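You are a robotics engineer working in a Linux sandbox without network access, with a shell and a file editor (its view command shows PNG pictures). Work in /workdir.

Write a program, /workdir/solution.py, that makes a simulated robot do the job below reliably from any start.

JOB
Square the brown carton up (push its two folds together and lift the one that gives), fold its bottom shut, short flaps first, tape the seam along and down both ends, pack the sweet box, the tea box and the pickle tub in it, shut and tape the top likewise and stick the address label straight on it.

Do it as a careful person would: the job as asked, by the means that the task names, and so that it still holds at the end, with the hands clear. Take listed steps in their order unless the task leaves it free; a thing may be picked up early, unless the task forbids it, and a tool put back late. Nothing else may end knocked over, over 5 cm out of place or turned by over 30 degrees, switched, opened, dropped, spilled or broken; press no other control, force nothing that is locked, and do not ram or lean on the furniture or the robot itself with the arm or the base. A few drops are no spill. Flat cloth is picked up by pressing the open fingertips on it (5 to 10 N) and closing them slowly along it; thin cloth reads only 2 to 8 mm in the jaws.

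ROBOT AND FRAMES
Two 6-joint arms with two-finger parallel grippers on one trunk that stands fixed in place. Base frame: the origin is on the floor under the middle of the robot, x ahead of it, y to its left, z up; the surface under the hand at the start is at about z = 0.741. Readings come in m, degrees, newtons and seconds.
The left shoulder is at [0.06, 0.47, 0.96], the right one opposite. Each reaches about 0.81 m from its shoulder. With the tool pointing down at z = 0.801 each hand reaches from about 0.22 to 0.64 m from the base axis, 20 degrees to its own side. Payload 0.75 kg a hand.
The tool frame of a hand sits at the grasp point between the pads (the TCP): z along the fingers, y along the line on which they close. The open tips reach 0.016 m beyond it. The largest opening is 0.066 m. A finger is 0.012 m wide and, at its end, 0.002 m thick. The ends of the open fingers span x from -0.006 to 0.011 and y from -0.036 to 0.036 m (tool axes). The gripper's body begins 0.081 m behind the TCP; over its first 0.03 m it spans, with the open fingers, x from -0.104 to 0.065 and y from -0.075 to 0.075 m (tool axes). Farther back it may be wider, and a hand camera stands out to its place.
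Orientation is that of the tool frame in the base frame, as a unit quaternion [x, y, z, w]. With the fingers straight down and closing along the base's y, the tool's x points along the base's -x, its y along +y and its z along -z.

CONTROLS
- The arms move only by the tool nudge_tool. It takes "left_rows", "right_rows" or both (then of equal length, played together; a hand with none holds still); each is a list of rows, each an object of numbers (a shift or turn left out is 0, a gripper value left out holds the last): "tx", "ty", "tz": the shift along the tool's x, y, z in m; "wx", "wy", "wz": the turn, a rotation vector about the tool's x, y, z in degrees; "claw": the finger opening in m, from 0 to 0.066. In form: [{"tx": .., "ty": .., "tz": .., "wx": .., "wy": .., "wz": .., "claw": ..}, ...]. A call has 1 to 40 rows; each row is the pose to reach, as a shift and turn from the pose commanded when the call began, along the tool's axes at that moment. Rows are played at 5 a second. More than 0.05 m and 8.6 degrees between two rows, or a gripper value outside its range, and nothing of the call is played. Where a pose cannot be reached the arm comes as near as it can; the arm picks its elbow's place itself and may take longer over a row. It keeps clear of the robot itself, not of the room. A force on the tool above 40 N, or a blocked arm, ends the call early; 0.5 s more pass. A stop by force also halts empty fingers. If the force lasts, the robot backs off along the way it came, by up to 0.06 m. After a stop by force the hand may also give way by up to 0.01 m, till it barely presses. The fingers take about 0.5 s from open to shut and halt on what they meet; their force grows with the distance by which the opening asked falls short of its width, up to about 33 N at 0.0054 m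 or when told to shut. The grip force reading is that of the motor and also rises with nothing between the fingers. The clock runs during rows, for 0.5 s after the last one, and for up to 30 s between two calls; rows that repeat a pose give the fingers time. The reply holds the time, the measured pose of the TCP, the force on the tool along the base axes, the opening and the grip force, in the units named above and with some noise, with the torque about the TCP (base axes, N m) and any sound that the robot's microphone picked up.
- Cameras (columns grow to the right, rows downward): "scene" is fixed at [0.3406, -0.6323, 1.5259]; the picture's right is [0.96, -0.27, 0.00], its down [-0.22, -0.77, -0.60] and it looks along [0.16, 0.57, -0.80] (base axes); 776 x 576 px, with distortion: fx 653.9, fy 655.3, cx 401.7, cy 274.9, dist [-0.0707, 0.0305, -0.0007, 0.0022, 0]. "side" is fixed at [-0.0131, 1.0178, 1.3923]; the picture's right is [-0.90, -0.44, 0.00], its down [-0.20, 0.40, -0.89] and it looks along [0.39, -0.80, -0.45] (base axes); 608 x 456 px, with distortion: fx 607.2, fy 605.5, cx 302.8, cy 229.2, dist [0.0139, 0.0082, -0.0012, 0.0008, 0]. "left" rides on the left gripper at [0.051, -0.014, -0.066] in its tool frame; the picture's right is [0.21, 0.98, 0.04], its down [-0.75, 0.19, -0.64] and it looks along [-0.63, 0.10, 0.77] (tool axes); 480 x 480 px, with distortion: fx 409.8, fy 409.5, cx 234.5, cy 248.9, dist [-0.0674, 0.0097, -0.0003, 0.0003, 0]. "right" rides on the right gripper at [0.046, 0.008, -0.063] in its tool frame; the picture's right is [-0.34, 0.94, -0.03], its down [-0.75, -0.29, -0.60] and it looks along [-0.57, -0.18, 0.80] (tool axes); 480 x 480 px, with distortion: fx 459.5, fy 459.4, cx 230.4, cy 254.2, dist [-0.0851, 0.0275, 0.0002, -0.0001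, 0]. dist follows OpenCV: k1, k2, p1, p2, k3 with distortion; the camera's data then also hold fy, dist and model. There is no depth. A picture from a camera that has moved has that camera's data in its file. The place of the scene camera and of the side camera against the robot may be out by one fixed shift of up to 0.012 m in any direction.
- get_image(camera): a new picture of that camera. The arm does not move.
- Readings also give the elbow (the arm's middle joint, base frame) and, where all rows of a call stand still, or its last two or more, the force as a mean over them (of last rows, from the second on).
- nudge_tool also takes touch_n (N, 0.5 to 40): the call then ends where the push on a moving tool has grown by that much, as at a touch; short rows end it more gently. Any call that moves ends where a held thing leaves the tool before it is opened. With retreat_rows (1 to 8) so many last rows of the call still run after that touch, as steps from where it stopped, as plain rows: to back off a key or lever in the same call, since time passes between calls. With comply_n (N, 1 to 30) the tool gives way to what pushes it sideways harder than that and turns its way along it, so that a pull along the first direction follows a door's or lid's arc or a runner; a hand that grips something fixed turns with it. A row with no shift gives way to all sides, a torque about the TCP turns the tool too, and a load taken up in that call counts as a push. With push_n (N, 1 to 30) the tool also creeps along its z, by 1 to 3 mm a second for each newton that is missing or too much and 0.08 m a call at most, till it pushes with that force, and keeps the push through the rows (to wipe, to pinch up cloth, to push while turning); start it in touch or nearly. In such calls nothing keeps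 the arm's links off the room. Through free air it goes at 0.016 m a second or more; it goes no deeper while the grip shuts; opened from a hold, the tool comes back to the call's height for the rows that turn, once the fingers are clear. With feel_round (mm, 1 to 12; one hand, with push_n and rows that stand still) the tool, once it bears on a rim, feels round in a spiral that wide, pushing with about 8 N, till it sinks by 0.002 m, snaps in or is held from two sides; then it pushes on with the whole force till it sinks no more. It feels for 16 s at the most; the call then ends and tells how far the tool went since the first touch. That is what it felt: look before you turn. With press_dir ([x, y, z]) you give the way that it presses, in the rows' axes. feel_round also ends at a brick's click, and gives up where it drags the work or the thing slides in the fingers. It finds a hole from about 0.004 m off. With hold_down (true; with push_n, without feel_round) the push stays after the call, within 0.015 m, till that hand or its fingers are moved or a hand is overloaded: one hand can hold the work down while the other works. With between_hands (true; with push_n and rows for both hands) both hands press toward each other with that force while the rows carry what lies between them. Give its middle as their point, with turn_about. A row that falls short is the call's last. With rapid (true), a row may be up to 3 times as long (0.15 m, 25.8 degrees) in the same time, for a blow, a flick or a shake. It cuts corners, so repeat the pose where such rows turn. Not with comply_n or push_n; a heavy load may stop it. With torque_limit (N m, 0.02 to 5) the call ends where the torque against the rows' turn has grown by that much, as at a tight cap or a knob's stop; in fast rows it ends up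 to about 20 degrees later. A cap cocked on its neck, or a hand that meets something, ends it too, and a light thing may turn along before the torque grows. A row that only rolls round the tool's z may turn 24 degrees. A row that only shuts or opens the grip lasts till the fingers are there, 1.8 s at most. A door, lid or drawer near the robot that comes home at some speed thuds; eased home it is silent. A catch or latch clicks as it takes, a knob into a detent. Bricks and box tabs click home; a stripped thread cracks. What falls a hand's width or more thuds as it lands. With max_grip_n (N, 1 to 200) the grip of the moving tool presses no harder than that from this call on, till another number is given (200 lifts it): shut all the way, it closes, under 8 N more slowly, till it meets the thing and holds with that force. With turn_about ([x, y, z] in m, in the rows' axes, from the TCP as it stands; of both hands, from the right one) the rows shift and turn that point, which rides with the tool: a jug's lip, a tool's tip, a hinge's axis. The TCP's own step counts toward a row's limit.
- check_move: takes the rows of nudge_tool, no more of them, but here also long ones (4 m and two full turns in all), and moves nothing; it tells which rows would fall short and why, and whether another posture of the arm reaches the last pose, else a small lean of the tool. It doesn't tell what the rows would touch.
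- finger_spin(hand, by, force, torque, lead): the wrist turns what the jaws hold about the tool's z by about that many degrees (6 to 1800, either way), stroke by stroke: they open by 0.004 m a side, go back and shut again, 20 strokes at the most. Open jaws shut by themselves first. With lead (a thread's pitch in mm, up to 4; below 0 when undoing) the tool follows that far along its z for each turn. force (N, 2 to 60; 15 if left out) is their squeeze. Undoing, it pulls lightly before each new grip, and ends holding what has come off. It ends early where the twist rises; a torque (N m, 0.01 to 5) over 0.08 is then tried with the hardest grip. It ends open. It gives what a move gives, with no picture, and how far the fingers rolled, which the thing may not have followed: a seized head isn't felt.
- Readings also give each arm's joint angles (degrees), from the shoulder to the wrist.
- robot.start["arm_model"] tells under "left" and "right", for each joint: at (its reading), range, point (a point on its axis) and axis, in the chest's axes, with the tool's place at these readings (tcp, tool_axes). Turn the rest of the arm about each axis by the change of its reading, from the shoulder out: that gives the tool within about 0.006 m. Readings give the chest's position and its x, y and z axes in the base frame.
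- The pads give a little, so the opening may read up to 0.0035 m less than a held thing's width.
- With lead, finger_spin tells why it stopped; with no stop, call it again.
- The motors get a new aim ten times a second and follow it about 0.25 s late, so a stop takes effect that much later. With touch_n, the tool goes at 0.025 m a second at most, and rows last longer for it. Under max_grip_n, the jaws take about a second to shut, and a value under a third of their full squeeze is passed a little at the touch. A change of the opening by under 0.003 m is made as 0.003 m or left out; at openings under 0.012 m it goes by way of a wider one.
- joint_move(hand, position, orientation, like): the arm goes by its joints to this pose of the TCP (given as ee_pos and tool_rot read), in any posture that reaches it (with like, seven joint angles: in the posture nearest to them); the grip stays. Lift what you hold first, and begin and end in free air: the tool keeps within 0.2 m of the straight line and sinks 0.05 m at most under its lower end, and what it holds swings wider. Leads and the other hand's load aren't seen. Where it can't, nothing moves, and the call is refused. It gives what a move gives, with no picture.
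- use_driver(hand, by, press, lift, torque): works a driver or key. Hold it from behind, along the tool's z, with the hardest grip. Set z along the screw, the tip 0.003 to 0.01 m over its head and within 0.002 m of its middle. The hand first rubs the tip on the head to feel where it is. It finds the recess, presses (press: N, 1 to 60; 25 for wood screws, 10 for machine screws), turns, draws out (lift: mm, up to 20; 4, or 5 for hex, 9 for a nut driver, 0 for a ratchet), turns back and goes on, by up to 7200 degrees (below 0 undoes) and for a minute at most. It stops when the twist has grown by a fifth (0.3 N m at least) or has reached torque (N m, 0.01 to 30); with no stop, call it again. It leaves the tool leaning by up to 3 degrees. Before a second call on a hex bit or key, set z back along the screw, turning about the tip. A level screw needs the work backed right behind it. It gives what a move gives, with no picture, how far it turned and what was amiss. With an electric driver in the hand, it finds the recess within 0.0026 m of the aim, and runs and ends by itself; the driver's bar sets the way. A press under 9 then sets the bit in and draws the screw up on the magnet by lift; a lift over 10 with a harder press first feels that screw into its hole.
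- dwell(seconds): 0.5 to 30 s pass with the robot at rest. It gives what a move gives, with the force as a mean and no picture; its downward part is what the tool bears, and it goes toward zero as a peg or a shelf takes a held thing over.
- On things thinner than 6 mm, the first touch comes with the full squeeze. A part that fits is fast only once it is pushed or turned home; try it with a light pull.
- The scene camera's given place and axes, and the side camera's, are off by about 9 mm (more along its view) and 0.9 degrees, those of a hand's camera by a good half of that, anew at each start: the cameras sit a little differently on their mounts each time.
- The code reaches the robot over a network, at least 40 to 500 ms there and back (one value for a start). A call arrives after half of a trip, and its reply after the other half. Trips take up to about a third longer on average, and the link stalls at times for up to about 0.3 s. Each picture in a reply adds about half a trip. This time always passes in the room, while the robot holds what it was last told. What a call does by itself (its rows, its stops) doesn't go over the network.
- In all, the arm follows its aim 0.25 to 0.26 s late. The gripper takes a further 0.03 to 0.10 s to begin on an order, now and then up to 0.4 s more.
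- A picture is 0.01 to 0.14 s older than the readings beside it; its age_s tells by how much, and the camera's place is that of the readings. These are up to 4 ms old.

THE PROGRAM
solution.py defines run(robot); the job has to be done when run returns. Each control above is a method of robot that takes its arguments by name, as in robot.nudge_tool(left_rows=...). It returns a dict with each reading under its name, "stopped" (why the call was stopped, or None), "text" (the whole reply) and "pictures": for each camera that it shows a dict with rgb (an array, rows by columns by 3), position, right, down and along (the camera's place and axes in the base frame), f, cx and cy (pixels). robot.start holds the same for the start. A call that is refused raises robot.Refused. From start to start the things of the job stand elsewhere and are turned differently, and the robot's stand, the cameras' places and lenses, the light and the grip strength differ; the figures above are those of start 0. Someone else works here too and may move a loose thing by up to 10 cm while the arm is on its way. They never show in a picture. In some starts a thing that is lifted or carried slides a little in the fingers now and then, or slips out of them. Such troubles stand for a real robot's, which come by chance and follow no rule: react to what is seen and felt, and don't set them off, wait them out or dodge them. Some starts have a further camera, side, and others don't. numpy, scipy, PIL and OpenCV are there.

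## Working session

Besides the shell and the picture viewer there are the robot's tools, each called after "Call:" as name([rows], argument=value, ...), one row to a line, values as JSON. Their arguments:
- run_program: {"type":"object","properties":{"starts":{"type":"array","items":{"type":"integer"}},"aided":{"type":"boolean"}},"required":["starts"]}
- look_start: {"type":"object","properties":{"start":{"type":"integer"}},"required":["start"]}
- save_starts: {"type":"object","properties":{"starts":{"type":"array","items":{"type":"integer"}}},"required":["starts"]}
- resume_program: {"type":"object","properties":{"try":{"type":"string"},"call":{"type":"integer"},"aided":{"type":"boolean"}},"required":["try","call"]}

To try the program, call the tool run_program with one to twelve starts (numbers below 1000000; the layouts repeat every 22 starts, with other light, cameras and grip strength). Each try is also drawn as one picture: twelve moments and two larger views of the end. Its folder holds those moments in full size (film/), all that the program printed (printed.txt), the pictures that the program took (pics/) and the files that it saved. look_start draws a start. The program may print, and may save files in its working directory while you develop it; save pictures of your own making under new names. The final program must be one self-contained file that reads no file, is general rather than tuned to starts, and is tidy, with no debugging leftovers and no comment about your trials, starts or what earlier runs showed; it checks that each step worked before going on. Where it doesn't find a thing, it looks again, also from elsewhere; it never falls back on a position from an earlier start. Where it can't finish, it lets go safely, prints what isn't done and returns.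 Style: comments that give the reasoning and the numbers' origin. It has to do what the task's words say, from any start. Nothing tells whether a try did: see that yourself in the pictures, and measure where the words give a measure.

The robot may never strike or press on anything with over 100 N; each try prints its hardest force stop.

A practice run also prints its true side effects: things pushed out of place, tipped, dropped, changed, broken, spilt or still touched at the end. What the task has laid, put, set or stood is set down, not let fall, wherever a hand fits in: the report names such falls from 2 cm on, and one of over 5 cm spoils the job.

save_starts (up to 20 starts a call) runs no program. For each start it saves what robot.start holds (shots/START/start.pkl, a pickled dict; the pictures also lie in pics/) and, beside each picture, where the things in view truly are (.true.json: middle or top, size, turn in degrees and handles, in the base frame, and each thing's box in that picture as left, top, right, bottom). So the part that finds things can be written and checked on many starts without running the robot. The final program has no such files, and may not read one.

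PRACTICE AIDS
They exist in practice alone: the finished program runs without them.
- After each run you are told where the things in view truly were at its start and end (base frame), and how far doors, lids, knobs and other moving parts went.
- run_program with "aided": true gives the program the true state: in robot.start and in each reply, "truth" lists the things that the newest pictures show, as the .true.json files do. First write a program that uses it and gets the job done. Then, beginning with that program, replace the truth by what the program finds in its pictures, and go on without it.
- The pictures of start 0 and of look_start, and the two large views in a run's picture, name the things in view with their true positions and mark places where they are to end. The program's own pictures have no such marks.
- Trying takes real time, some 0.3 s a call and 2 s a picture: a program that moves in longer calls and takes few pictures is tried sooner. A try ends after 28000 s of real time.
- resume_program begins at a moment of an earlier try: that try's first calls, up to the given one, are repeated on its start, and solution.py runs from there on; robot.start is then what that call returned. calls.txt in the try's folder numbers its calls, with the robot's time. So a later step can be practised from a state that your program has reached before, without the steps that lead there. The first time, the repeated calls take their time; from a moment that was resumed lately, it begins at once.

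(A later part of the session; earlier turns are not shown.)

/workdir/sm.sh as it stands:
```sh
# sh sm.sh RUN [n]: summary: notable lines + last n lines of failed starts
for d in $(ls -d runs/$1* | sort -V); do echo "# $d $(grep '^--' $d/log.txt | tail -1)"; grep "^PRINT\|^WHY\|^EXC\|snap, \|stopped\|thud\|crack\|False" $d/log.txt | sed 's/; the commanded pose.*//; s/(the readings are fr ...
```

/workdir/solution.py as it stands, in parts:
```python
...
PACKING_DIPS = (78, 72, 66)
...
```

Call:
run_program(starts=[376,382,378,380,361,363,364,365,366,368,369,371], aided=true)

```text
start 376: the program ran to its end; ended at 1090 s after 639 calls; force stops 0; side effects: none; picture: runs/099_start376/film.png
truly, at the start (base frame, m): brown carton middle [0.401, -0.193, 0.748], turned -75.0 degrees; sweet box middle [0.331, -0.009, 0.765], turned 146.0 degrees; brown carton inside top [0.358, -0.204, 0.824], turned -75.0 degrees; tea box middle [0.418, 0.049, 0.767], turned -93.0 degrees; pickle tub middle [0.377, 0.201, 0.766], turned 176.0 degrees; address label middle [0.532, 0.028, 0.821], turned -98.0 degrees; brown carton left bottom flap middle [0.311, -0.185, 0.754], turned to 0.0 degrees (shut 90.0, open 0.0); brown carton left wall middle [0.394, -0.163, 0.754], turned to 2.0 degrees (shut 90.0, open 0.0); brown carton front bottom flap middle [0.315, -0.215, 0.748], turned to 0.0 degrees (shut 90.0, open 0.0); brown carton left top flap middle [0.476, -0.142, 0.754], turned to 0.0 degrees (shut 90.0, open 0.0); brown carton back bottom flap middle [0.353, -0.36, 0.757], turned to 0.0 degrees (shut 90.0, open 0.0); brown carton back wall middle [0.439, -0.338, 0.757], turned to 178.0 degrees (shut 90.0, open 0.0); brown carton front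 top flap middle [0.487, -0.17, 0.748], turned to 0.0 degrees (shut 90.0, open 0.0); label feeder middle [0.558, 0.024, 0.783], turned -98.0 degrees; brown carton right bottom flap middle [0.365, -0.388, 0.75], turned to -0.0 degrees (shut 90.0, open 0.0); brown carton right wall middle [0.447, -0.367, 0.75], turned to 2.0 degrees (shut 90.0, open 0.0)
truly, at the end (base frame, m): brown carton middle [0.351, -0.166, 0.798], turned 145.0 degrees; sweet box middle [0.445, -0.155, 0.772], turned 54.0 degrees; tea box middle [0.315, -0.081, 0.774], turned -121.0 degrees; pickle tub middle [0.378, -0.124, 0.77], turned 167.0 degrees; address label middle [0.417, -0.077, 0.851], turned -124.0 degrees; roti cloth middle [0.431, 0.422, 0.765], its own corners [[0.431, 0.465, 0.747], [0.464, 0.404, 0.747], [0.376, 0.346, 0.749], [0.386, 0.463, 0.777]], 17% lying open; brown carton front top flap middle [0.372, -0.135, 0.849], turned to 90.2 degrees (shut 90.0, open 0.0)
truly, parts that move: brown carton left bottom flap turns from 90 (shut) to 0 (open) degrees: 0 at the start, 0 to 115.9 on the way, 89.7 at the end; brown carton left wall turns from 90 (shut) to 0 (open) degrees: 2 at the start, 2 to 135 on the way, 87.7 at the end; brown carton front bottom flap turns from 90 (shut) to 0 (open) degrees: 0 at the start, -1.2 to 90.4 on the way, 90 at the end; brown carton left top flap turns from 90 (shut) to 0 (open) degrees: 0 at the start, -1.5 to 104 on the way, 90 at the end; brown carton back bottom flap turns from 90 (shut) to 0 (open) degrees: 0 at the start, -21.8 to 90.7 on the way, 90 at the end; brown carton back wall turns from 90 (shut) to 0 (open) degrees: 178 at the start, 45 to 178 on the way, 92.3 at the end; brown carton front top flap turns from 90 (shut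) to 0 (open) degrees: 0 at the start, -88.1 to 90.4 on the way, 90.2 at the end; brown carton right bottom flap turns from 90 (shut) to 0 (open) degrees: -0 at the start, -0 to 101.5 on the way, 89.7 at the end

start 382: the program ran to its end; ended at 1224 s after 714 calls; force stops 0; side effects: none; picture: runs/099_start382/film.png
truly, at the start (base frame, m): brown carton middle [0.351, -0.248, 0.743], turned -106.0 degrees; sweet box middle [0.34, 0.116, 0.759], turned 96.0 degrees; brown carton inside top [0.308, -0.235, 0.82], turned -106.0 degrees; tea box middle [0.413, 0.008, 0.761], turned 146.0 degrees; pickle tub middle [0.288, -0.042, 0.764], turned -104.0 degrees; address label middle [0.539, -0.07, 0.817], turned -96.0 degrees; brown carton left wall middle [0.359, -0.219, 0.75], turned to 2.0 degrees (shut 90.0, open 0.0); brown carton back wall middle [0.31, -0.392, 0.752], turned to 178.0 degrees (shut 90.0, open 0.0); brown carton front top flap middle [0.436, -0.272, 0.743], turned to 0.0 degrees (shut 90.0, open 0.0); brown carton left top flap middle [0.441, -0.242, 0.75], turned to 0.0 degrees (shut 90.0, open 0.0); brown carton back top flap middle [0.395, -0.416, 0.752], turned to 0.0 degrees (shut 90.0, open 0.0); brown carton front bottom flap middle [0.266, -0.223, 0.743], turned to 0.0 degrees (shut 90.0, open 0.0); brown carton left bottom flap middle [0.278, -0.195, 0.75], turned to 0.0 degrees (shut 90.0, open 0.0); brown carton back bottom flap middle [0.224, -0.367, 0.752], turned to 0.0 degrees (shut 90.0, open 0.0); brown carton right wall middle [0.301, -0.421, 0.746], turned to 2.0 degrees (shut 90.0, open 0.0); brown carton right top flap middle [0.383, -0.444, 0.746], turned to -0.0 degrees (shut 90.0, open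 0.0)
truly, at the end (base frame, m): brown carton middle [0.274, -0.201, 0.794], turned 123.0 degrees; sweet box middle [0.369, -0.219, 0.766], turned -145.0 degrees; brown carton inside top [0.338, -0.158, 0.749], turned 123.0 degrees; tea box middle [0.276, -0.118, 0.768], turned 37.0 degrees; pickle tub middle [0.313, -0.178, 0.768], turned -44.0 degrees; address label middle [0.367, -0.141, 0.846], turned -145.0 degrees; brown carton left top flap middle [0.375, -0.215, 0.841], turned to 90.0 degrees (shut 90.0, open 0.0); brown carton front top flap middle [0.306, -0.18, 0.844], turned to 90.2 degrees (shut 90.0, open 0.0); brown carton left wall middle [0.397, -0.247, 0.794], turned to 89.1 degrees (shut 90.0, open 0.0); leaflet middle [0.577, -0.415, 0.874], turned -99.0 degrees
truly, parts that move: brown carton left wall turns from 90 (shut) to 0 (open) degrees: 2 at the start, 2 to 135 on the way, 89.1 at the end; brown carton back wall turns from 90 (shut) to 0 (open) degrees: 178 at the start, 45 to 178 on the way, 90.9 at the end; brown carton front top flap turns from 90 (shut) to 0 (open) degrees: 0 at the start, -89.6 to 90.4 on the way, 90.2 at the end; brown carton left top flap turns from 90 (shut) to 0 (open) degrees: 0 at the start, -0.6 to 104.7 on the way, 90 at the end; brown carton back top flap turns from 90 (shut) to 0 (open) degrees: 0 at the start, -83 to 91.2 on the way, 90.3 at the end; brown carton front bottom flap turns from 90 (shut) to 0 (open) degrees: 0 at the start, -0.9 to 90.4 on the way, 90 at the end; brown carton left bottom flap turns from 90 (shut) to 0 (open) degrees: 0 at the start, 0 to 114.9 on the way, 89.7 at the end; brown carton back bottom flap turns from 90 (shut) to 0 (open) degrees: 0 at the start, -1.1 to 91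 on the way, 90 at the end

start 378: the program ran to its end; ended at 1083 s after 635 calls; force stops 0; side effects: none; picture: runs/099_start378/film.png
truly, at the start (base frame, m): brown carton middle [0.538, -0.137, 0.746], turned -122.0 degrees; sweet box middle [0.375, 0.117, 0.762], turned -48.0 degrees; brown carton inside top [0.5, -0.113, 0.823], turned -122.0 degrees; tea box middle [0.613, 0.035, 0.764], turned 155.0 degrees; pickle tub middle [0.493, 0.08, 0.766], turned 138.0 degrees; address label middle [0.533, 0.231, 0.82], turned -112.0 degrees; brown carton back bottom flap middle [0.383, -0.217, 0.755], turned to 0.0 degrees (shut 90.0, open 0.0); brown carton right bottom flap middle [0.37, -0.245, 0.749], turned to -0.0 degrees (shut 90.0, open 0.0); brown carton front bottom flap middle [0.462, -0.09, 0.746], turned to 0.0 degrees (shut 90.0, open 0.0); label feeder middle [0.557, 0.221, 0.782], turned -112.0 degrees; brown carton left bottom flap middle [0.482, -0.066, 0.753], turned to 0.0 degrees (shut 90.0, open 0.0); brown carton back wall middle [0.458, -0.264, 0.755], turned to 178.0 degrees (shut 90.0, open 0.0); brown carton right wall middle [0.442, -0.29, 0.749], turned to 2.0 degrees (shut 90.0, open 0.0); brown carton left wall middle [0.554, -0.111, 0.753], turned to 2.0 degrees (shut 90.0, open 0.0); brown carton back top flap middle [0.534, -0.311, 0.755], turned to 0.0 degrees (shut 90.0, open 0.0); brown carton right top flap middle [0.514, -0.335, 0.749], turned to -0.0 degrees (shut 90.0, open 0.0)
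truly, at the end (base frame, m): brown carton middle [0.415, -0.109, 0.797], turned 148.0 degrees; sweet box middle [0.507, -0.092, 0.769], turned -120.0 degrees; brown carton inside top [0.456, -0.044, 0.752], turned 148.0 degrees; tea box middle [0.382, -0.019, 0.771], turned -120.0 degrees; pickle tub middle [0.443, -0.065, 0.769], turned -172.0 degrees; address label middle [0.471, -0.019, 0.85], turned -122.0 degrees
truly, parts that move: brown carton back bottom flap turns from 90 (shut) to 0 (open) degrees: 0 at the start, -16.7 to 90.7 on the way, 90 at the end; brown carton right bottom flap turns from 90 (shut) to 0 (open) degrees: -0 at the start, -0 to 103 on the way, 89.7 at the end; brown carton front bottom flap turns from 90 (shut) to 0 (open) degrees: 0 at the start, -0.5 to 90.4 on the way, 90 at the end; brown carton left bottom flap turns from 90 (shut) to 0 (open) degrees: 0 at the start, -0.3 to 116.2 on the way, 89.7 at the end; brown carton back wall turns from 90 (shut) to 0 (open) degrees: 178 at the start, 45 to 178 on the way, 91.2 at the end; brown carton right wall turns from 90 (shut) to 0 (open) degrees: 2 at the start, 2 to 135 on the way, 88.8 at the end; brown carton left wall turns from 90 (shut) to 0 (open) degrees: 2 at the start, 2 to 135 on the way, 88.8 at the end; brown carton back top flap turns from 90 (shut) to 0 (open) degrees: 0 at the start, -89.2 to 90.7 on the way, 90.3 at the end

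start 380: the program ran to its end; ended at 1425 s after 903 calls; force stops 0; side effects: none; picture: runs/099_start380/film.png
truly, at the start (base frame, m): brown carton middle [0.528, -0.147, 0.746], turned -73.0 degrees; sweet box middle [0.396, 0.002, 0.763], turned 3.0 degrees; brown carton inside top [0.485, -0.16, 0.823], turned -73.0 degrees; tea box middle [0.412, 0.262, 0.765], turned -173.0 degrees; pickle tub middle [0.303, 0.136, 0.767], turned -161.0 degrees; address label middle [0.582, 0.144, 0.82], turned -110.0 degrees; brown carton left bottom flap middle [0.438, -0.143, 0.753], turned to 0.0 degrees (shut 90.0, open 0.0); brown carton front bottom flap middle [0.443, -0.173, 0.746], turned to 0.0 degrees (shut 90.0, open 0.0); brown carton left wall middle [0.519, -0.118, 0.753], turned to 2.0 degrees (shut 90.0, open 0.0); brown carton back bottom flap middle [0.487, -0.316, 0.755], turned to 0.0 degrees (shut 90.0, open 0.0); label feeder middle [0.606, 0.135, 0.782], turned -110.0 degrees; brown carton right bottom flap middle [0.499, -0.344, 0.749], turned to -0.0 degrees (shut 90.0, open 0.0); roti cloth middle [0.409, 0.44, 0.763], its own corners [[0.406, 0.484, 0.745], [0.443, 0.425, 0.745], [0.359, 0.362, 0.747], [0.361, 0.479, 0.775]], 17% lying open; brown carton back wall middle [0.571, -0.29, 0.755], turned to 178.0 degrees (shut 90.0, open 0.0); brown carton left top flap middle [0.6, -0.093, 0.753], turned to 0.0 degrees (shut 90.0, open 0.0); brown carton front top flap middle [0.613, -0.121, 0.746], turned to 0.0 degrees (shut 90.0, open 0.0)
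truly, at the end (base frame, m): brown carton middle [0.369, -0.101, 0.797], turned 153.0 degrees; sweet box middle [0.461, -0.082, 0.77], turned -114.0 degrees; brown carton inside top [0.404, -0.033, 0.752], turned 153.0 degrees; tea box middle [0.328, -0.023, 0.772], turned 65.0 degrees; pickle tub middle [0.396, -0.055, 0.77], turned 153.0 degrees; address label middle [0.427, 0.0, 0.85], turned -117.0 degrees; roti cloth middle [0.409, 0.44, 0.763], its own corners [[0.406, 0.484, 0.745], [0.443, 0.425, 0.745], [0.359, 0.362, 0.747], [0.361, 0.479, 0.775]], 17% lying open
truly, parts that move: brown carton left bottom flap turns from 90 (shut) to 0 (open) degrees: 0 at the start, -2.1 to 116.4 on the way, 89.7 at the end; brown carton front bottom flap turns from 90 (shut) to 0 (open) degrees: 0 at the start, -2.1 to 90.4 on the way, 90 at the end; brown carton left wall turns from 90 (shut) to 0 (open) degrees: 2 at the start, 2 to 135 on the way, 87.7 at the end; brown carton back bottom flap turns from 90 (shut) to 0 (open) degrees: 0 at the start, -21 to 90.7 on the way, 90 at the end; brown carton right bottom flap turns from 90 (shut) to 0 (open) degrees: -0 at the start, -0 to 108.8 on the way, 89.7 at the end; brown carton back wall turns from 90 (shut) to 0 (open) degrees: 178 at the start, 45 to 178 on the way, 92.3 at the end; brown carton left top flap turns from 90 (shut) to 0 (open) degrees: 0 at the start, -1.4 to 105.8 on the way, 90 at the end; brown carton front top flap turns from 90 (shut) to 0 (open) degrees: 0 at the start, -91.5 to 90.4 on the way, 90.2 at the end

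start 361: the program ran to its end; ended at 1009 s after 629 calls; force stops 0; side effects: none; picture: runs/099_start361/film.png
truly, at the start (base frame, m): brown carton middle [0.508, -0.109, 0.735], turned -87.0 degrees; sweet box middle [0.395, 0.14, 0.751], turned 94.0 degrees; brown carton inside top [0.464, -0.111, 0.811], turned -87.0 degrees; tea box middle [0.48, 0.126, 0.753], turned 64.0 degrees; pickle tub middle [0.46, 0.28, 0.755], turned -17.0 degrees; address label middle [0.644, 0.199, 0.808], turned -82.0 degrees; brown carton left bottom flap middle [0.422, -0.084, 0.741], turned to 0.0 degrees (shut 90.0, open 0.0); brown carton front bottom flap middle [0.42, -0.114, 0.735], turned to 0.0 degrees (shut 90.0, open 0.0); brown carton left wall middle [0.507, -0.079, 0.741], turned to 2.0 degrees (shut 90.0, open 0.0); brown carton back bottom flap middle [0.428, -0.264, 0.744], turned to 0.0 degrees (shut 90.0, open 0.0); brown carton right bottom flap middle [0.433, -0.293, 0.737], turned to -0.0 degrees (shut 90.0, open 0.0); brown carton back wall middle [0.517, -0.259, 0.744], turned to 178.0 degrees (shut 90.0, open 0.0); brown carton left top flap middle [0.592, -0.074, 0.741], turned to 0.0 degrees (shut 90.0, open 0.0); brown carton front top flap middle [0.597, -0.104, 0.735], turned to 0.0 degrees (shut 90.0, open 0.0); brown carton right wall middle [0.518, -0.289, 0.737], turned to 2.0 degrees (shut 90.0, open 0.0); brown carton back top flap middle [0.605, -0.254, 0.744], turned to 0.0 degrees (shut 90.0, open 0.0)
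truly, at the end (base frame, m): brown carton middle [0.425, -0.114, 0.785], turned 146.0 degrees; sweet box middle [0.518, -0.101, 0.758], turned 54.0 degrees; brown carton inside top [0.468, -0.051, 0.741], turned 146.0 degrees; tea box middle [0.396, -0.031, 0.76], turned 59.0 degrees; pickle tub middle [0.457, -0.07, 0.758], turned -52.0 degrees; address label middle [0.489, -0.026, 0.838], turned -124.0 degrees
truly, parts that move: brown carton left bottom flap turns from 90 (shut) to 0 (open) degrees: 0 at the start, -0.9 to 117 on the way, 89.7 at the end; brown carton front bottom flap turns from 90 (shut) to 0 (open) degrees: 0 at the start, -1.3 to 90.3 on the way, 90 at the end; brown carton left wall turns from 90 (shut) to 0 (open) degrees: 2 at the start, 2 to 135 on the way, 87.4 at the end; brown carton back bottom flap turns from 90 (shut) to 0 (open) degrees: 0 at the start, -25.8 to 90.7 on the way, 90 at the end; brown carton right bottom flap turns from 90 (shut) to 0 (open) degrees: -0 at the start, -0 to 102.8 on the way, 89.7 at the end; brown carton back wall turns from 90 (shut) to 0 (open) degrees: 178 at the start, 45 to 178 on the way, 92.6 at the end; brown carton left top flap turns from 90 (shut) to 0 (open) degrees: 0 at the start, -1.5 to 102.8 on the way, 90 at the end; brown carton front top flap turns from 90 (shut) to 0 (open) degrees: 0 at the start, -92.7 to 90.4 on the way, 90.2 at the end

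start 363: the program ran to its end; ended at 1336 s after 697 calls; force stops 0; side effects: none; picture: runs/099_start363/film.png
truly, at the start (base frame, m): brown carton middle [0.301, -0.249, 0.745], turned -80.0 degrees; sweet box middle [0.328, 0.031, 0.76], turned -95.0 degrees; brown carton inside top [0.258, -0.256, 0.821], turned -80.0 degrees; tea box middle [0.39, -0.083, 0.762], turned -127.0 degrees; pickle tub middle [0.402, 0.139, 0.764], turned 158.0 degrees; address label middle [0.588, -0.056, 0.818], turned -94.0 degrees; leaflet middle [0.679, -0.404, 0.876], turned -109.0 degrees; brown carton back top flap middle [0.414, -0.381, 0.754], turned to 0.0 degrees (shut 90.0, open 0.0); brown carton back wall middle [0.327, -0.396, 0.754], turned to 178.0 degrees (shut 90.0, open 0.0); red tape gun middle [0.311, -0.605, 0.772], turned -43.0 degrees; brown carton left wall middle [0.296, -0.219, 0.751], turned to 2.0 degrees (shut 90.0, open 0.0); brown carton left top flap middle [0.38, -0.205, 0.751], turned to 0.0 degrees (shut 90.0, open 0.0); brown carton left bottom flap middle [0.213, -0.233, 0.751], turned to 0.0 degrees (shut 90.0, open 0.0); brown carton front top flap middle [0.389, -0.234, 0.745], turned to 0.0 degrees (shut 90.0, open 0.0); brown carton back bottom flap middle [0.239, -0.411, 0.754], turned to 0.0 degrees (shut 90.0, open 0.0); brown carton front bottom flap middle [0.214, -0.263, 0.745], turned to 0.0 degrees (shut 90.0, open 0.0)
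truly, at the end (base frame, m): brown carton middle [0.315, -0.155, 0.795], turned 140.0 degrees; sweet box middle [0.408, -0.149, 0.767], turned -127.0 degrees; brown carton inside top [0.365, -0.096, 0.751], turned 140.0 degrees; tea box middle [0.29, -0.072, 0.769], turned -127.0 degrees; pickle tub middle [0.342, -0.124, 0.768], turned 62.0 degrees; address label middle [0.385, -0.072, 0.849], turned -129.0 degrees; red tape gun middle [0.325, -0.615, 0.772], turned -43.0 degrees
truly, parts that move: brown carton back top flap turns from 90 (shut) to 0 (open) degrees: 0 at the start, -87.8 to 90.9 on the way, 90.3 at the end; brown carton back wall turns from 90 (shut) to 0 (open) degrees: 178 at the start, 45 to 178 on the way, 90.9 at the end; brown carton left wall turns from 90 (shut) to 0 (open) degrees: 2 at the start, 2 to 135 on the way, 89.1 at the end; brown carton left top flap turns from 90 (shut) to 0 (open) degrees: 0 at the start, -1.4 to 104.2 on the way, 90 at the end; brown carton left bottom flap turns from 90 (shut) to 0 (open) degrees: 0 at the start, 0 to 116.6 on the way, 89.7 at the end; brown carton front top flap turns from 90 (shut) to 0 (open) degrees: 0 at the start, -89.2 to 90.4 on the way, 90.2 at the end; brown carton back bottom flap turns from 90 (shut) to 0 (open) degrees: 0 at the start, -33 to 91 on the way, 90 at the end; brown carton front bottom flap turns from 90 (shut) to 0 (open) degrees: 0 at the start, -1.4 to 90.4 on the way, 90 at the end

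start 364: the program ran to its end; ended at 1141 s after 685 calls; force stops 0; side effects: none; picture: runs/099_start364/film.png
truly, at the start (base frame, m): brown carton middle [0.521, -0.136, 0.739], turned -100.0 degrees; sweet box middle [0.503, 0.224, 0.755], turned 170.0 degrees; brown carton inside top [0.477, -0.128, 0.816], turned -100.0 degrees; tea box middle [0.677, 0.255, 0.757], turned -166.0 degrees; pickle tub middle [0.443, 0.086, 0.758], turned -101.0 degrees; address label middle [0.617, 0.14, 0.813], turned -81.0 degrees; brown carton back bottom flap middle [0.409, -0.269, 0.748], turned to 0.0 degrees (shut 90.0, open 0.0); brown carton front bottom flap middle [0.434, -0.121, 0.739], turned to 0.0 degrees (shut 90.0, open 0.0); brown carton left bottom flap middle [0.443, -0.092, 0.746], turned to 0.0 degrees (shut 90.0, open 0.0); brown carton right bottom flap middle [0.407, -0.299, 0.742], turned to -0.0 degrees (shut 90.0, open 0.0); brown carton back wall middle [0.496, -0.284, 0.748], turned to 178.0 degrees (shut 90.0, open 0.0); brown carton left wall middle [0.526, -0.106, 0.746], turned to 2.0 degrees (shut 90.0, open 0.0); brown carton right wall middle [0.491, -0.314, 0.742], turned to 2.0 degrees (shut 90.0, open 0.0); roti cloth middle [0.558, 0.517, 0.756], its own corners [[0.564, 0.561, 0.738], [0.588, 0.496, 0.738], [0.494, 0.45, 0.74], [0.518, 0.564, 0.768]], 17% lying open; brown carton back top flap middle [0.584, -0.299, 0.748], turned to 0.0 degrees (shut 90.0, open 0.0); brown carton left top flap middle [0.61, -0.121, 0.746], turned to 0.0 degrees (shut 90.0, open 0.0)
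truly, at the end (base frame, m): brown carton middle [0.411, -0.106, 0.79], turned 156.0 degrees; sweet box middle [0.498, -0.076, 0.762], turned 67.0 degrees; brown carton inside top [0.441, -0.036, 0.745], turned 156.0 degrees; pickle tub middle [0.428, -0.067, 0.761], turned -158.0 degrees; address label middle [0.454, -0.007, 0.843], turned -112.0 degrees
truly, parts that move: brown carton back bottom flap turns from 90 (shut) to 0 (open) degrees: 0 at the start, -22.9 to 90.5 on the way, 90 at the end; brown carton front bottom flap turns from 90 (shut) to 0 (open) degrees: 0 at the start, -1.6 to 90.4 on the way, 90 at the end; brown carton left bottom flap turns from 90 (shut) to 0 (open) degrees: 0 at the start, 0 to 117.8 on the way, 89.7 at the end; brown carton right bottom flap turns from 90 (shut) to 0 (open) degrees: -0 at the start, -0 to 107.1 on the way, 89.7 at the end; brown carton back wall turns from 90 (shut) to 0 (open) degrees: 178 at the start, 45 to 178 on the way, 92.6 at the end; brown carton left wall turns from 90 (shut) to 0 (open) degrees: 2 at the start, 2 to 135 on the way, 87.4 at the end; brown carton right wall turns from 90 (shut) to 0 (open) degrees: 2 at the start, 2 to 135 on the way, 87.4 at the end; brown carton back top flap turns from 90 (shut) to 0 (open) degrees: 0 at the start, -88.4 to 90.4 on the way, 90.3 at the end

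start 365: the program ran to its end; ended at 1255 s after 662 calls; force stops 0; side effects: none; picture: runs/099_start365/film.png
truly, at the start (base frame, m): brown carton middle [0.505, -0.108, 0.742], turned -94.0 degrees; sweet box middle [0.43, 0.238, 0.759], turned 173.0 degrees; brown carton inside top [0.461, -0.105, 0.819], turned -94.0 degrees; tea box middle [0.557, 0.237, 0.761], turned 132.0 degrees; pickle tub middle [0.412, 0.088, 0.762], turned -8.0 degrees; address label middle [0.638, 0.138, 0.816], turned -94.0 degrees; brown carton front bottom flap middle [0.416, -0.102, 0.742], turned to 0.0 degrees (shut 90.0, open 0.0); brown carton left bottom flap middle [0.423, -0.072, 0.749], turned to 0.0 degrees (shut 90.0, open 0.0); brown carton back bottom flap middle [0.406, -0.251, 0.751], turned to 0.0 degrees (shut 90.0, open 0.0); brown carton right bottom flap middle [0.407, -0.282, 0.745], turned to -0.0 degrees (shut 90.0, open 0.0); brown carton left wall middle [0.507, -0.078, 0.749], turned to 2.0 degrees (shut 90.0, open 0.0); brown carton back wall middle [0.494, -0.258, 0.751], turned to 178.0 degrees (shut 90.0, open 0.0); brown carton right wall middle [0.492, -0.288, 0.745], turned to 2.0 degrees (shut 90.0, open 0.0); brown carton left top flap middle [0.592, -0.084, 0.749], turned to 0.0 degrees (shut 90.0, open 0.0); brown carton front top flap middle [0.594, -0.115, 0.742], turned to 0.0 degrees (shut 90.0, open 0.0); brown carton back top flap middle [0.583, -0.264, 0.751], turned to 0.0 degrees (shut 90.0, open 0.0)
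truly, at the end (base frame, m): brown carton middle [0.411, -0.108, 0.793], turned 156.0 degrees; sweet box middle [0.501, -0.084, 0.766], turned 67.0 degrees; brown carton inside top [0.442, -0.038, 0.748], turned 156.0 degrees; tea box middle [0.364, -0.031, 0.768], turned 66.0 degrees; pickle tub middle [0.428, -0.073, 0.765], turned 30.0 degrees; address label middle [0.456, -0.009, 0.845], turned -114.0 degrees
truly, parts that move: brown carton front bottom flap turns from 90 (shut) to 0 (open) degrees: 0 at the start, -0.9 to 90.3 on the way, 90 at the end; brown carton left bottom flap turns from 90 (shut) to 0 (open) degrees: 0 at the start, -1.7 to 116.7 on the way, 89.7 at the end; brown carton back bottom flap turns from 90 (shut) to 0 (open) degrees: 0 at the start, -19.1 to 90.9 on the way, 90 at the end; brown carton right bottom flap turns from 90 (shut) to 0 (open) degrees: -0 at the start, -0 to 104 on the way, 89.7 at the end; brown carton left wall turns from 90 (shut) to 0 (open) degrees: 2 at the start, 2 to 135 on the way, 88.7 at the end; brown carton back wall turns from 90 (shut) to 0 (open) degrees: 178 at the start, 45 to 178 on the way, 91.3 at the end; brown carton right wall turns from 90 (shut) to 0 (open) degrees: 2 at the start, 2 to 135 on the way, 88.7 at the end; brown carton left top flap turns from 90 (shut) to 0 (open) degrees: 0 at the start, -1.4 to 105.5 on the way, 89.9 at the end

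start 366: the program ran to its end; ended at 1223 s after 657 calls; force stops 0; side effects: none; picture: runs/099_start366/film.png
truly, at the start (base frame, m): brown carton middle [0.468, -0.073, 0.74], turned -71.0 degrees; sweet box middle [0.409, 0.272, 0.756], turned -59.0 degrees; brown carton inside top [0.426, -0.087, 0.817], turned -71.0 degrees; tea box middle [0.335, 0.146, 0.758], turned 60.0 degrees; pickle tub middle [0.299, -0.058, 0.761], turned -97.0 degrees; address label middle [0.572, 0.173, 0.813], turned -74.0 degrees; brown carton left bottom flap middle [0.378, -0.071, 0.746], turned to 0.0 degrees (shut 90.0, open 0.0); brown carton front bottom flap middle [0.384, -0.101, 0.74], turned to 0.0 degrees (shut 90.0, open 0.0); label feeder middle [0.597, 0.181, 0.776], turned -74.0 degrees; brown carton back bottom flap middle [0.432, -0.243, 0.749], turned to 0.0 degrees (shut 90.0, open 0.0); brown carton left wall middle [0.459, -0.044, 0.746], turned to 2.0 degrees (shut 90.0, open 0.0); brown carton right bottom flap middle [0.445, -0.27, 0.743], turned to -0.0 degrees (shut 90.0, open 0.0); brown carton back wall middle [0.516, -0.215, 0.749], turned to 178.0 degrees (shut 90.0, open 0.0); brown carton left top flap middle [0.539, -0.017, 0.746], turned to 0.0 degrees (shut 90.0, open 0.0); brown carton right wall middle [0.526, -0.244, 0.743], turned to 2.0 degrees (shut 90.0, open 0.0); roti cloth middle [0.438, 0.481, 0.757], its own corners [[0.44, 0.525, 0.739], [0.471, 0.463, 0.739], [0.381, 0.408, 0.741], [0.395, 0.524, 0.769]], 17% lying open
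truly, at the end (base frame, m): brown carton middle [0.372, -0.109, 0.791], turned 155.0 degrees; sweet box middle [0.461, -0.08, 0.763], turned -113.0 degrees; brown carton inside top [0.405, -0.04, 0.746], turned 155.0 degrees; tea box middle [0.328, -0.024, 0.765], turned 65.0 degrees; pickle tub middle [0.387, -0.07, 0.764], turned -63.0 degrees; address label middle [0.422, -0.011, 0.843], turned -114.0 degrees; roti cloth middle [0.438, 0.481, 0.757], its own corners [[0.44, 0.525, 0.739], [0.471, 0.463, 0.739], [0.381, 0.408, 0.741], [0.395, 0.524, 0.769]], 17% lying open
truly, parts that move: brown carton left bottom flap turns from 90 (shut) to 0 (open) degrees: 0 at the start, -0.6 to 116.5 on the way, 89.7 at the end; brown carton front bottom flap turns from 90 (shut) to 0 (open) degrees: 0 at the start, -0.7 to 90.4 on the way, 90 at the end; brown carton back bottom flap turns from 90 (shut) to 0 (open) degrees: 0 at the start, -25.1 to 90.7 on the way, 90 at the end; brown carton left wall turns from 90 (shut) to 0 (open) degrees: 2 at the start, 2 to 135 on the way, 89.2 at the end; brown carton right bottom flap turns from 90 (shut) to 0 (open) degrees: -0 at the start, -0 to 102.6 on the way, 89.7 at the end; brown carton back wall turns from 90 (shut) to 0 (open) degrees: 178 at the start, 45 to 178 on the way, 90.8 at the end; brown carton left top flap turns from 90 (shut) to 0 (open) degrees: 0 at the start, -1.4 to 105.8 on the way, 90 at the end; brown carton right wall turns from 90 (shut) to 0 (open) degrees: 2 at the start, 2 to 135 on the way, 89.2 at the end

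start 368: the program ran to its end; ended at 1154 s after 674 calls; force stops 0; side effects: none; picture: runs/099_start368/film.png
truly, at the start (base frame, m): brown carton middle [0.504, -0.144, 0.734], turned -103.0 degrees; sweet box middle [0.345, 0.173, 0.75], turned -94.0 degrees; brown carton inside top [0.461, -0.134, 0.811], turned -103.0 degrees; tea box middle [0.336, 0.026, 0.752], turned -63.0 degrees; pickle tub middle [0.407, 0.035, 0.752], turned 170.0 degrees; address label middle [0.514, 0.153, 0.808], turned -80.0 degrees; brown carton front bottom flap middle [0.418, -0.124, 0.734], turned to 0.0 degrees (shut 90.0, open 0.0); brown carton left bottom flap middle [0.428, -0.095, 0.741], turned to 0.0 degrees (shut 90.0, open 0.0); brown carton back bottom flap middle [0.384, -0.27, 0.743], turned to 0.0 degrees (shut 90.0, open 0.0); brown carton right bottom flap middle [0.381, -0.3, 0.737], turned to -0.0 degrees (shut 90.0, open 0.0); brown carton left wall middle [0.511, -0.114, 0.741], turned to 2.0 degrees (shut 90.0, open 0.0); brown carton back wall middle [0.471, -0.29, 0.743], turned to 178.0 degrees (shut 90.0, open 0.0); label feeder middle [0.539, 0.158, 0.77], turned -80.0 degrees; brown carton right wall middle [0.464, -0.319, 0.737], turned to 2.0 degrees (shut 90.0, open 0.0); brown carton left top flap middle [0.594, -0.133, 0.741], turned to 0.0 degrees (shut 90.0, open 0.0); brown carton front top flap middle [0.591, -0.164, 0.734], turned to 0.0 degrees (shut 90.0, open 0.0)
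truly, at the end (base frame, m): brown carton middle [0.382, -0.12, 0.785], turned 155.0 degrees; sweet box middle [0.468, -0.091, 0.757], turned -112.0 degrees; brown carton inside top [0.415, -0.051, 0.74], turned 155.0 degrees; tea box middle [0.337, -0.039, 0.759], turned -116.0 degrees; pickle tub middle [0.4, -0.082, 0.756], turned 166.0 degrees; address label middle [0.428, -0.023, 0.837], turned -114.0 degrees; roti cloth middle [0.373, 0.451, 0.751], its own corners [[0.369, 0.494, 0.733], [0.408, 0.437, 0.733], [0.328, 0.37, 0.735], [0.324, 0.487, 0.763]], 17% lying open
truly, parts that move: brown carton front bottom flap turns from 90 (shut) to 0 (open) degrees: 0 at the start, -1.3 to 90.4 on the way, 90 at the end; brown carton left bottom flap turns from 90 (shut) to 0 (open) degrees: 0 at the start, -0.2 to 116 on the way, 89.7 at the end; brown carton back bottom flap turns from 90 (shut) to 0 (open) degrees: 0 at the start, -20 to 90.7 on the way, 90 at the end; brown carton right bottom flap turns from 90 (shut) to 0 (open) degrees: -0 at the start, -0 to 103.8 on the way, 89.7 at the end; brown carton left wall turns from 90 (shut) to 0 (open) degrees: 2 at the start, 2 to 135 on the way, 88.2 at the end; brown carton back wall turns from 90 (shut) to 0 (open) degrees: 178 at the start, 45 to 178 on the way, 91.8 at the end; brown carton right wall turns from 90 (shut) to 0 (open) degrees: 2 at the start, 2 to 135 on the way, 88.2 at the end; brown carton left top flap turns from 90 (shut) to 0 (open) degrees: 0 at the start, -1.5 to 104.1 on the way, 90 at the end

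start 369: the program ran to its end; ended at 986 s after 606 calls; force stops 0; side effects: none; picture: runs/099_start369/film.png
truly, at the start (base frame, m): brown carton middle [0.452, -0.067, 0.74], turned -89.0 degrees; sweet box middle [0.442, 0.296, 0.755], turned -154.0 degrees; brown carton inside top [0.407, -0.068, 0.816], turned -89.0 degrees; tea box middle [0.465, 0.159, 0.757], turned -175.0 degrees; pickle tub middle [0.319, 0.185, 0.761], turned -138.0 degrees; address label middle [0.585, 0.188, 0.813], turned -82.0 degrees; brown carton left bottom flap middle [0.367, -0.038, 0.746], turned to 0.0 degrees (shut 90.0, open 0.0); brown carton front bottom flap middle [0.363, -0.069, 0.74], turned to 0.0 degrees (shut 90.0, open 0.0); brown carton back bottom flap middle [0.365, -0.218, 0.749], turned to 0.0 degrees (shut 90.0, open 0.0); brown carton left wall middle [0.452, -0.037, 0.746], turned to 2.0 degrees (shut 90.0, open 0.0); brown carton right bottom flap middle [0.369, -0.248, 0.742], turned to -0.0 degrees (shut 90.0, open 0.0); brown carton back wall middle [0.454, -0.217, 0.749], turned to 178.0 degrees (shut 90.0, open 0.0); brown carton right wall middle [0.454, -0.248, 0.742], turned to 2.0 degrees (shut 90.0, open 0.0); brown carton left top flap middle [0.537, -0.036, 0.746], turned to 0.0 degrees (shut 90.0, open 0.0); brown carton front top flap middle [0.541, -0.066, 0.74], turned to 0.0 degrees (shut 90.0, open 0.0); label feeder middle [0.611, 0.192, 0.775], turned -82.0 degrees
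truly, at the end (base frame, m): brown carton middle [0.377, -0.12, 0.79], turned 156.0 degrees; sweet box middle [0.464, -0.084, 0.762], turned -112.0 degrees; brown carton inside top [0.408, -0.05, 0.746], turned 156.0 degrees; tea box middle [0.329, -0.046, 0.764], turned 69.0 degrees; pickle tub middle [0.394, -0.077, 0.764], turned -115.0 degrees; address label middle [0.423, -0.022, 0.843], turned -113.0 degrees
truly, parts that move: brown carton left bottom flap turns from 90 (shut) to 0 (open) degrees: 0 at the start, -0.8 to 116.1 on the way, 89.7 at the end; brown carton front bottom flap turns from 90 (shut) to 0 (open) degrees: 0 at the start, -2.4 to 90.4 on the way, 90 at the end; brown carton back bottom flap turns from 90 (shut) to 0 (open) degrees: 0 at the start, -23.1 to 90.7 on the way, 90 at the end; brown carton left wall turns from 90 (shut) to 0 (open) degrees: 2 at the start, 2 to 135 on the way, 87.9 at the end; brown carton right bottom flap turns from 90 (shut) to 0 (open) degrees: -0 at the start, -0 to 108.4 on the way, 89.7 at the end; brown carton back wall turns from 90 (shut) to 0 (open) degrees: 178 at the start, 45 to 178 on the way, 92.1 at the end; brown carton right wall turns from 90 (shut) to 0 (open) degrees: 2 at the start, 2 to 135 on the way, 87.9 at the end; brown carton left top flap turns from 90 (shut) to 0 (open) degrees: 0 at the start, -1.5 to 106 on the way, 90 at the end

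start 371: the program ran to its end; ended at 1036 s after 621 calls; force stops 0; side effects: none; picture: runs/099_start371/film.png
truly, at the start (base frame, m): brown carton middle [0.456, -0.063, 0.734], turned -60.0 degrees; sweet box middle [0.429, 0.203, 0.752], turned 83.0 degrees; brown carton inside top [0.417, -0.085, 0.811], turned -60.0 degrees; tea box middle [0.333, 0.299, 0.754], turned 93.0 degrees; pickle tub middle [0.31, 0.132, 0.755], turned -151.0 degrees; address label middle [0.572, 0.173, 0.808], turned -80.0 degrees; brown carton left bottom flap middle [0.367, -0.079, 0.741], turned to 0.0 degrees (shut 90.0, open 0.0); brown carton front bottom flap middle [0.379, -0.107, 0.734], turned to 0.0 degrees (shut 90.0, open 0.0); brown carton left wall middle [0.44, -0.037, 0.741], turned to 2.0 degrees (shut 90.0, open 0.0); brown carton back bottom flap middle [0.453, -0.237, 0.743], turned to 0.0 degrees (shut 90.0, open 0.0); brown carton back wall middle [0.53, -0.193, 0.743], turned to 178.0 degrees (shut 90.0, open 0.0); brown carton right bottom flap middle [0.472, -0.261, 0.737], turned to -0.0 degrees (shut 90.0, open 0.0); brown carton left top flap middle [0.514, 0.006, 0.741], turned to 0.0 degrees (shut 90.0, open 0.0); brown carton front top flap middle [0.532, -0.018, 0.734], turned to 0.0 degrees (shut 90.0, open 0.0); brown carton right wall middle [0.546, -0.219, 0.737], turned to 2.0 degrees (shut 90.0, open 0.0); brown carton back top flap middle [0.607, -0.148, 0.743], turned to 0.0 degrees (shut 90.0, open 0.0)
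truly, at the end (base frame, m): brown carton middle [0.384, -0.108, 0.785], turned 155.0 degrees; sweet box middle [0.474, -0.083, 0.759], turned 67.0 degrees; brown carton inside top [0.417, -0.038, 0.74], turned 155.0 degrees; tea box middle [0.335, -0.026, 0.761], turned -113.0 degrees; pickle tub middle [0.401, -0.066, 0.758], turned 150.0 degrees; address label middle [0.431, -0.009, 0.837], turned -115.0 degrees; roti cloth middle [0.426, 0.519, 0.751], its own corners [[0.424, 0.563, 0.733], [0.46, 0.503, 0.733], [0.376, 0.441, 0.735], [0.379, 0.558, 0.763]], 17% lying open
truly, parts that move: brown carton left bottom flap turns from 90 (shut) to 0 (open) degrees: 0 at the start, -0.6 to 116.2 on the way, 89.7 at the end; brown carton front bottom flap turns from 90 (shut) to 0 (open) degrees: 0 at the start, -1.2 to 90.4 on the way, 90 at the end; brown carton left wall turns from 90 (shut) to 0 (open) degrees: 2 at the start, 2 to 135 on the way, 88.6 at the end; brown carton back bottom flap turns from 90 (shut) to 0 (open) degrees: 0 at the start, -23 to 90.9 on the way, 90 at the end; brown carton back wall turns from 90 (shut) to 0 (open) degrees: 178 at the start, 45 to 178 on the way, 91.4 at the end; brown carton right bottom flap turns from 90 (shut) to 0 (open) degrees: -0 at the start, -0 to 103.8 on the way, 89.7 at the end; brown carton left top flap turns from 90 (shut) to 0 (open) degrees: 0 at the start, -1.5 to 107.8 on the way, 90 at the end; brown carton front top flap turns from 90 (shut) to 0 (open) degrees: 0 at the start, -90.2 to 90.4 on the way, 90.2 at the end
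```

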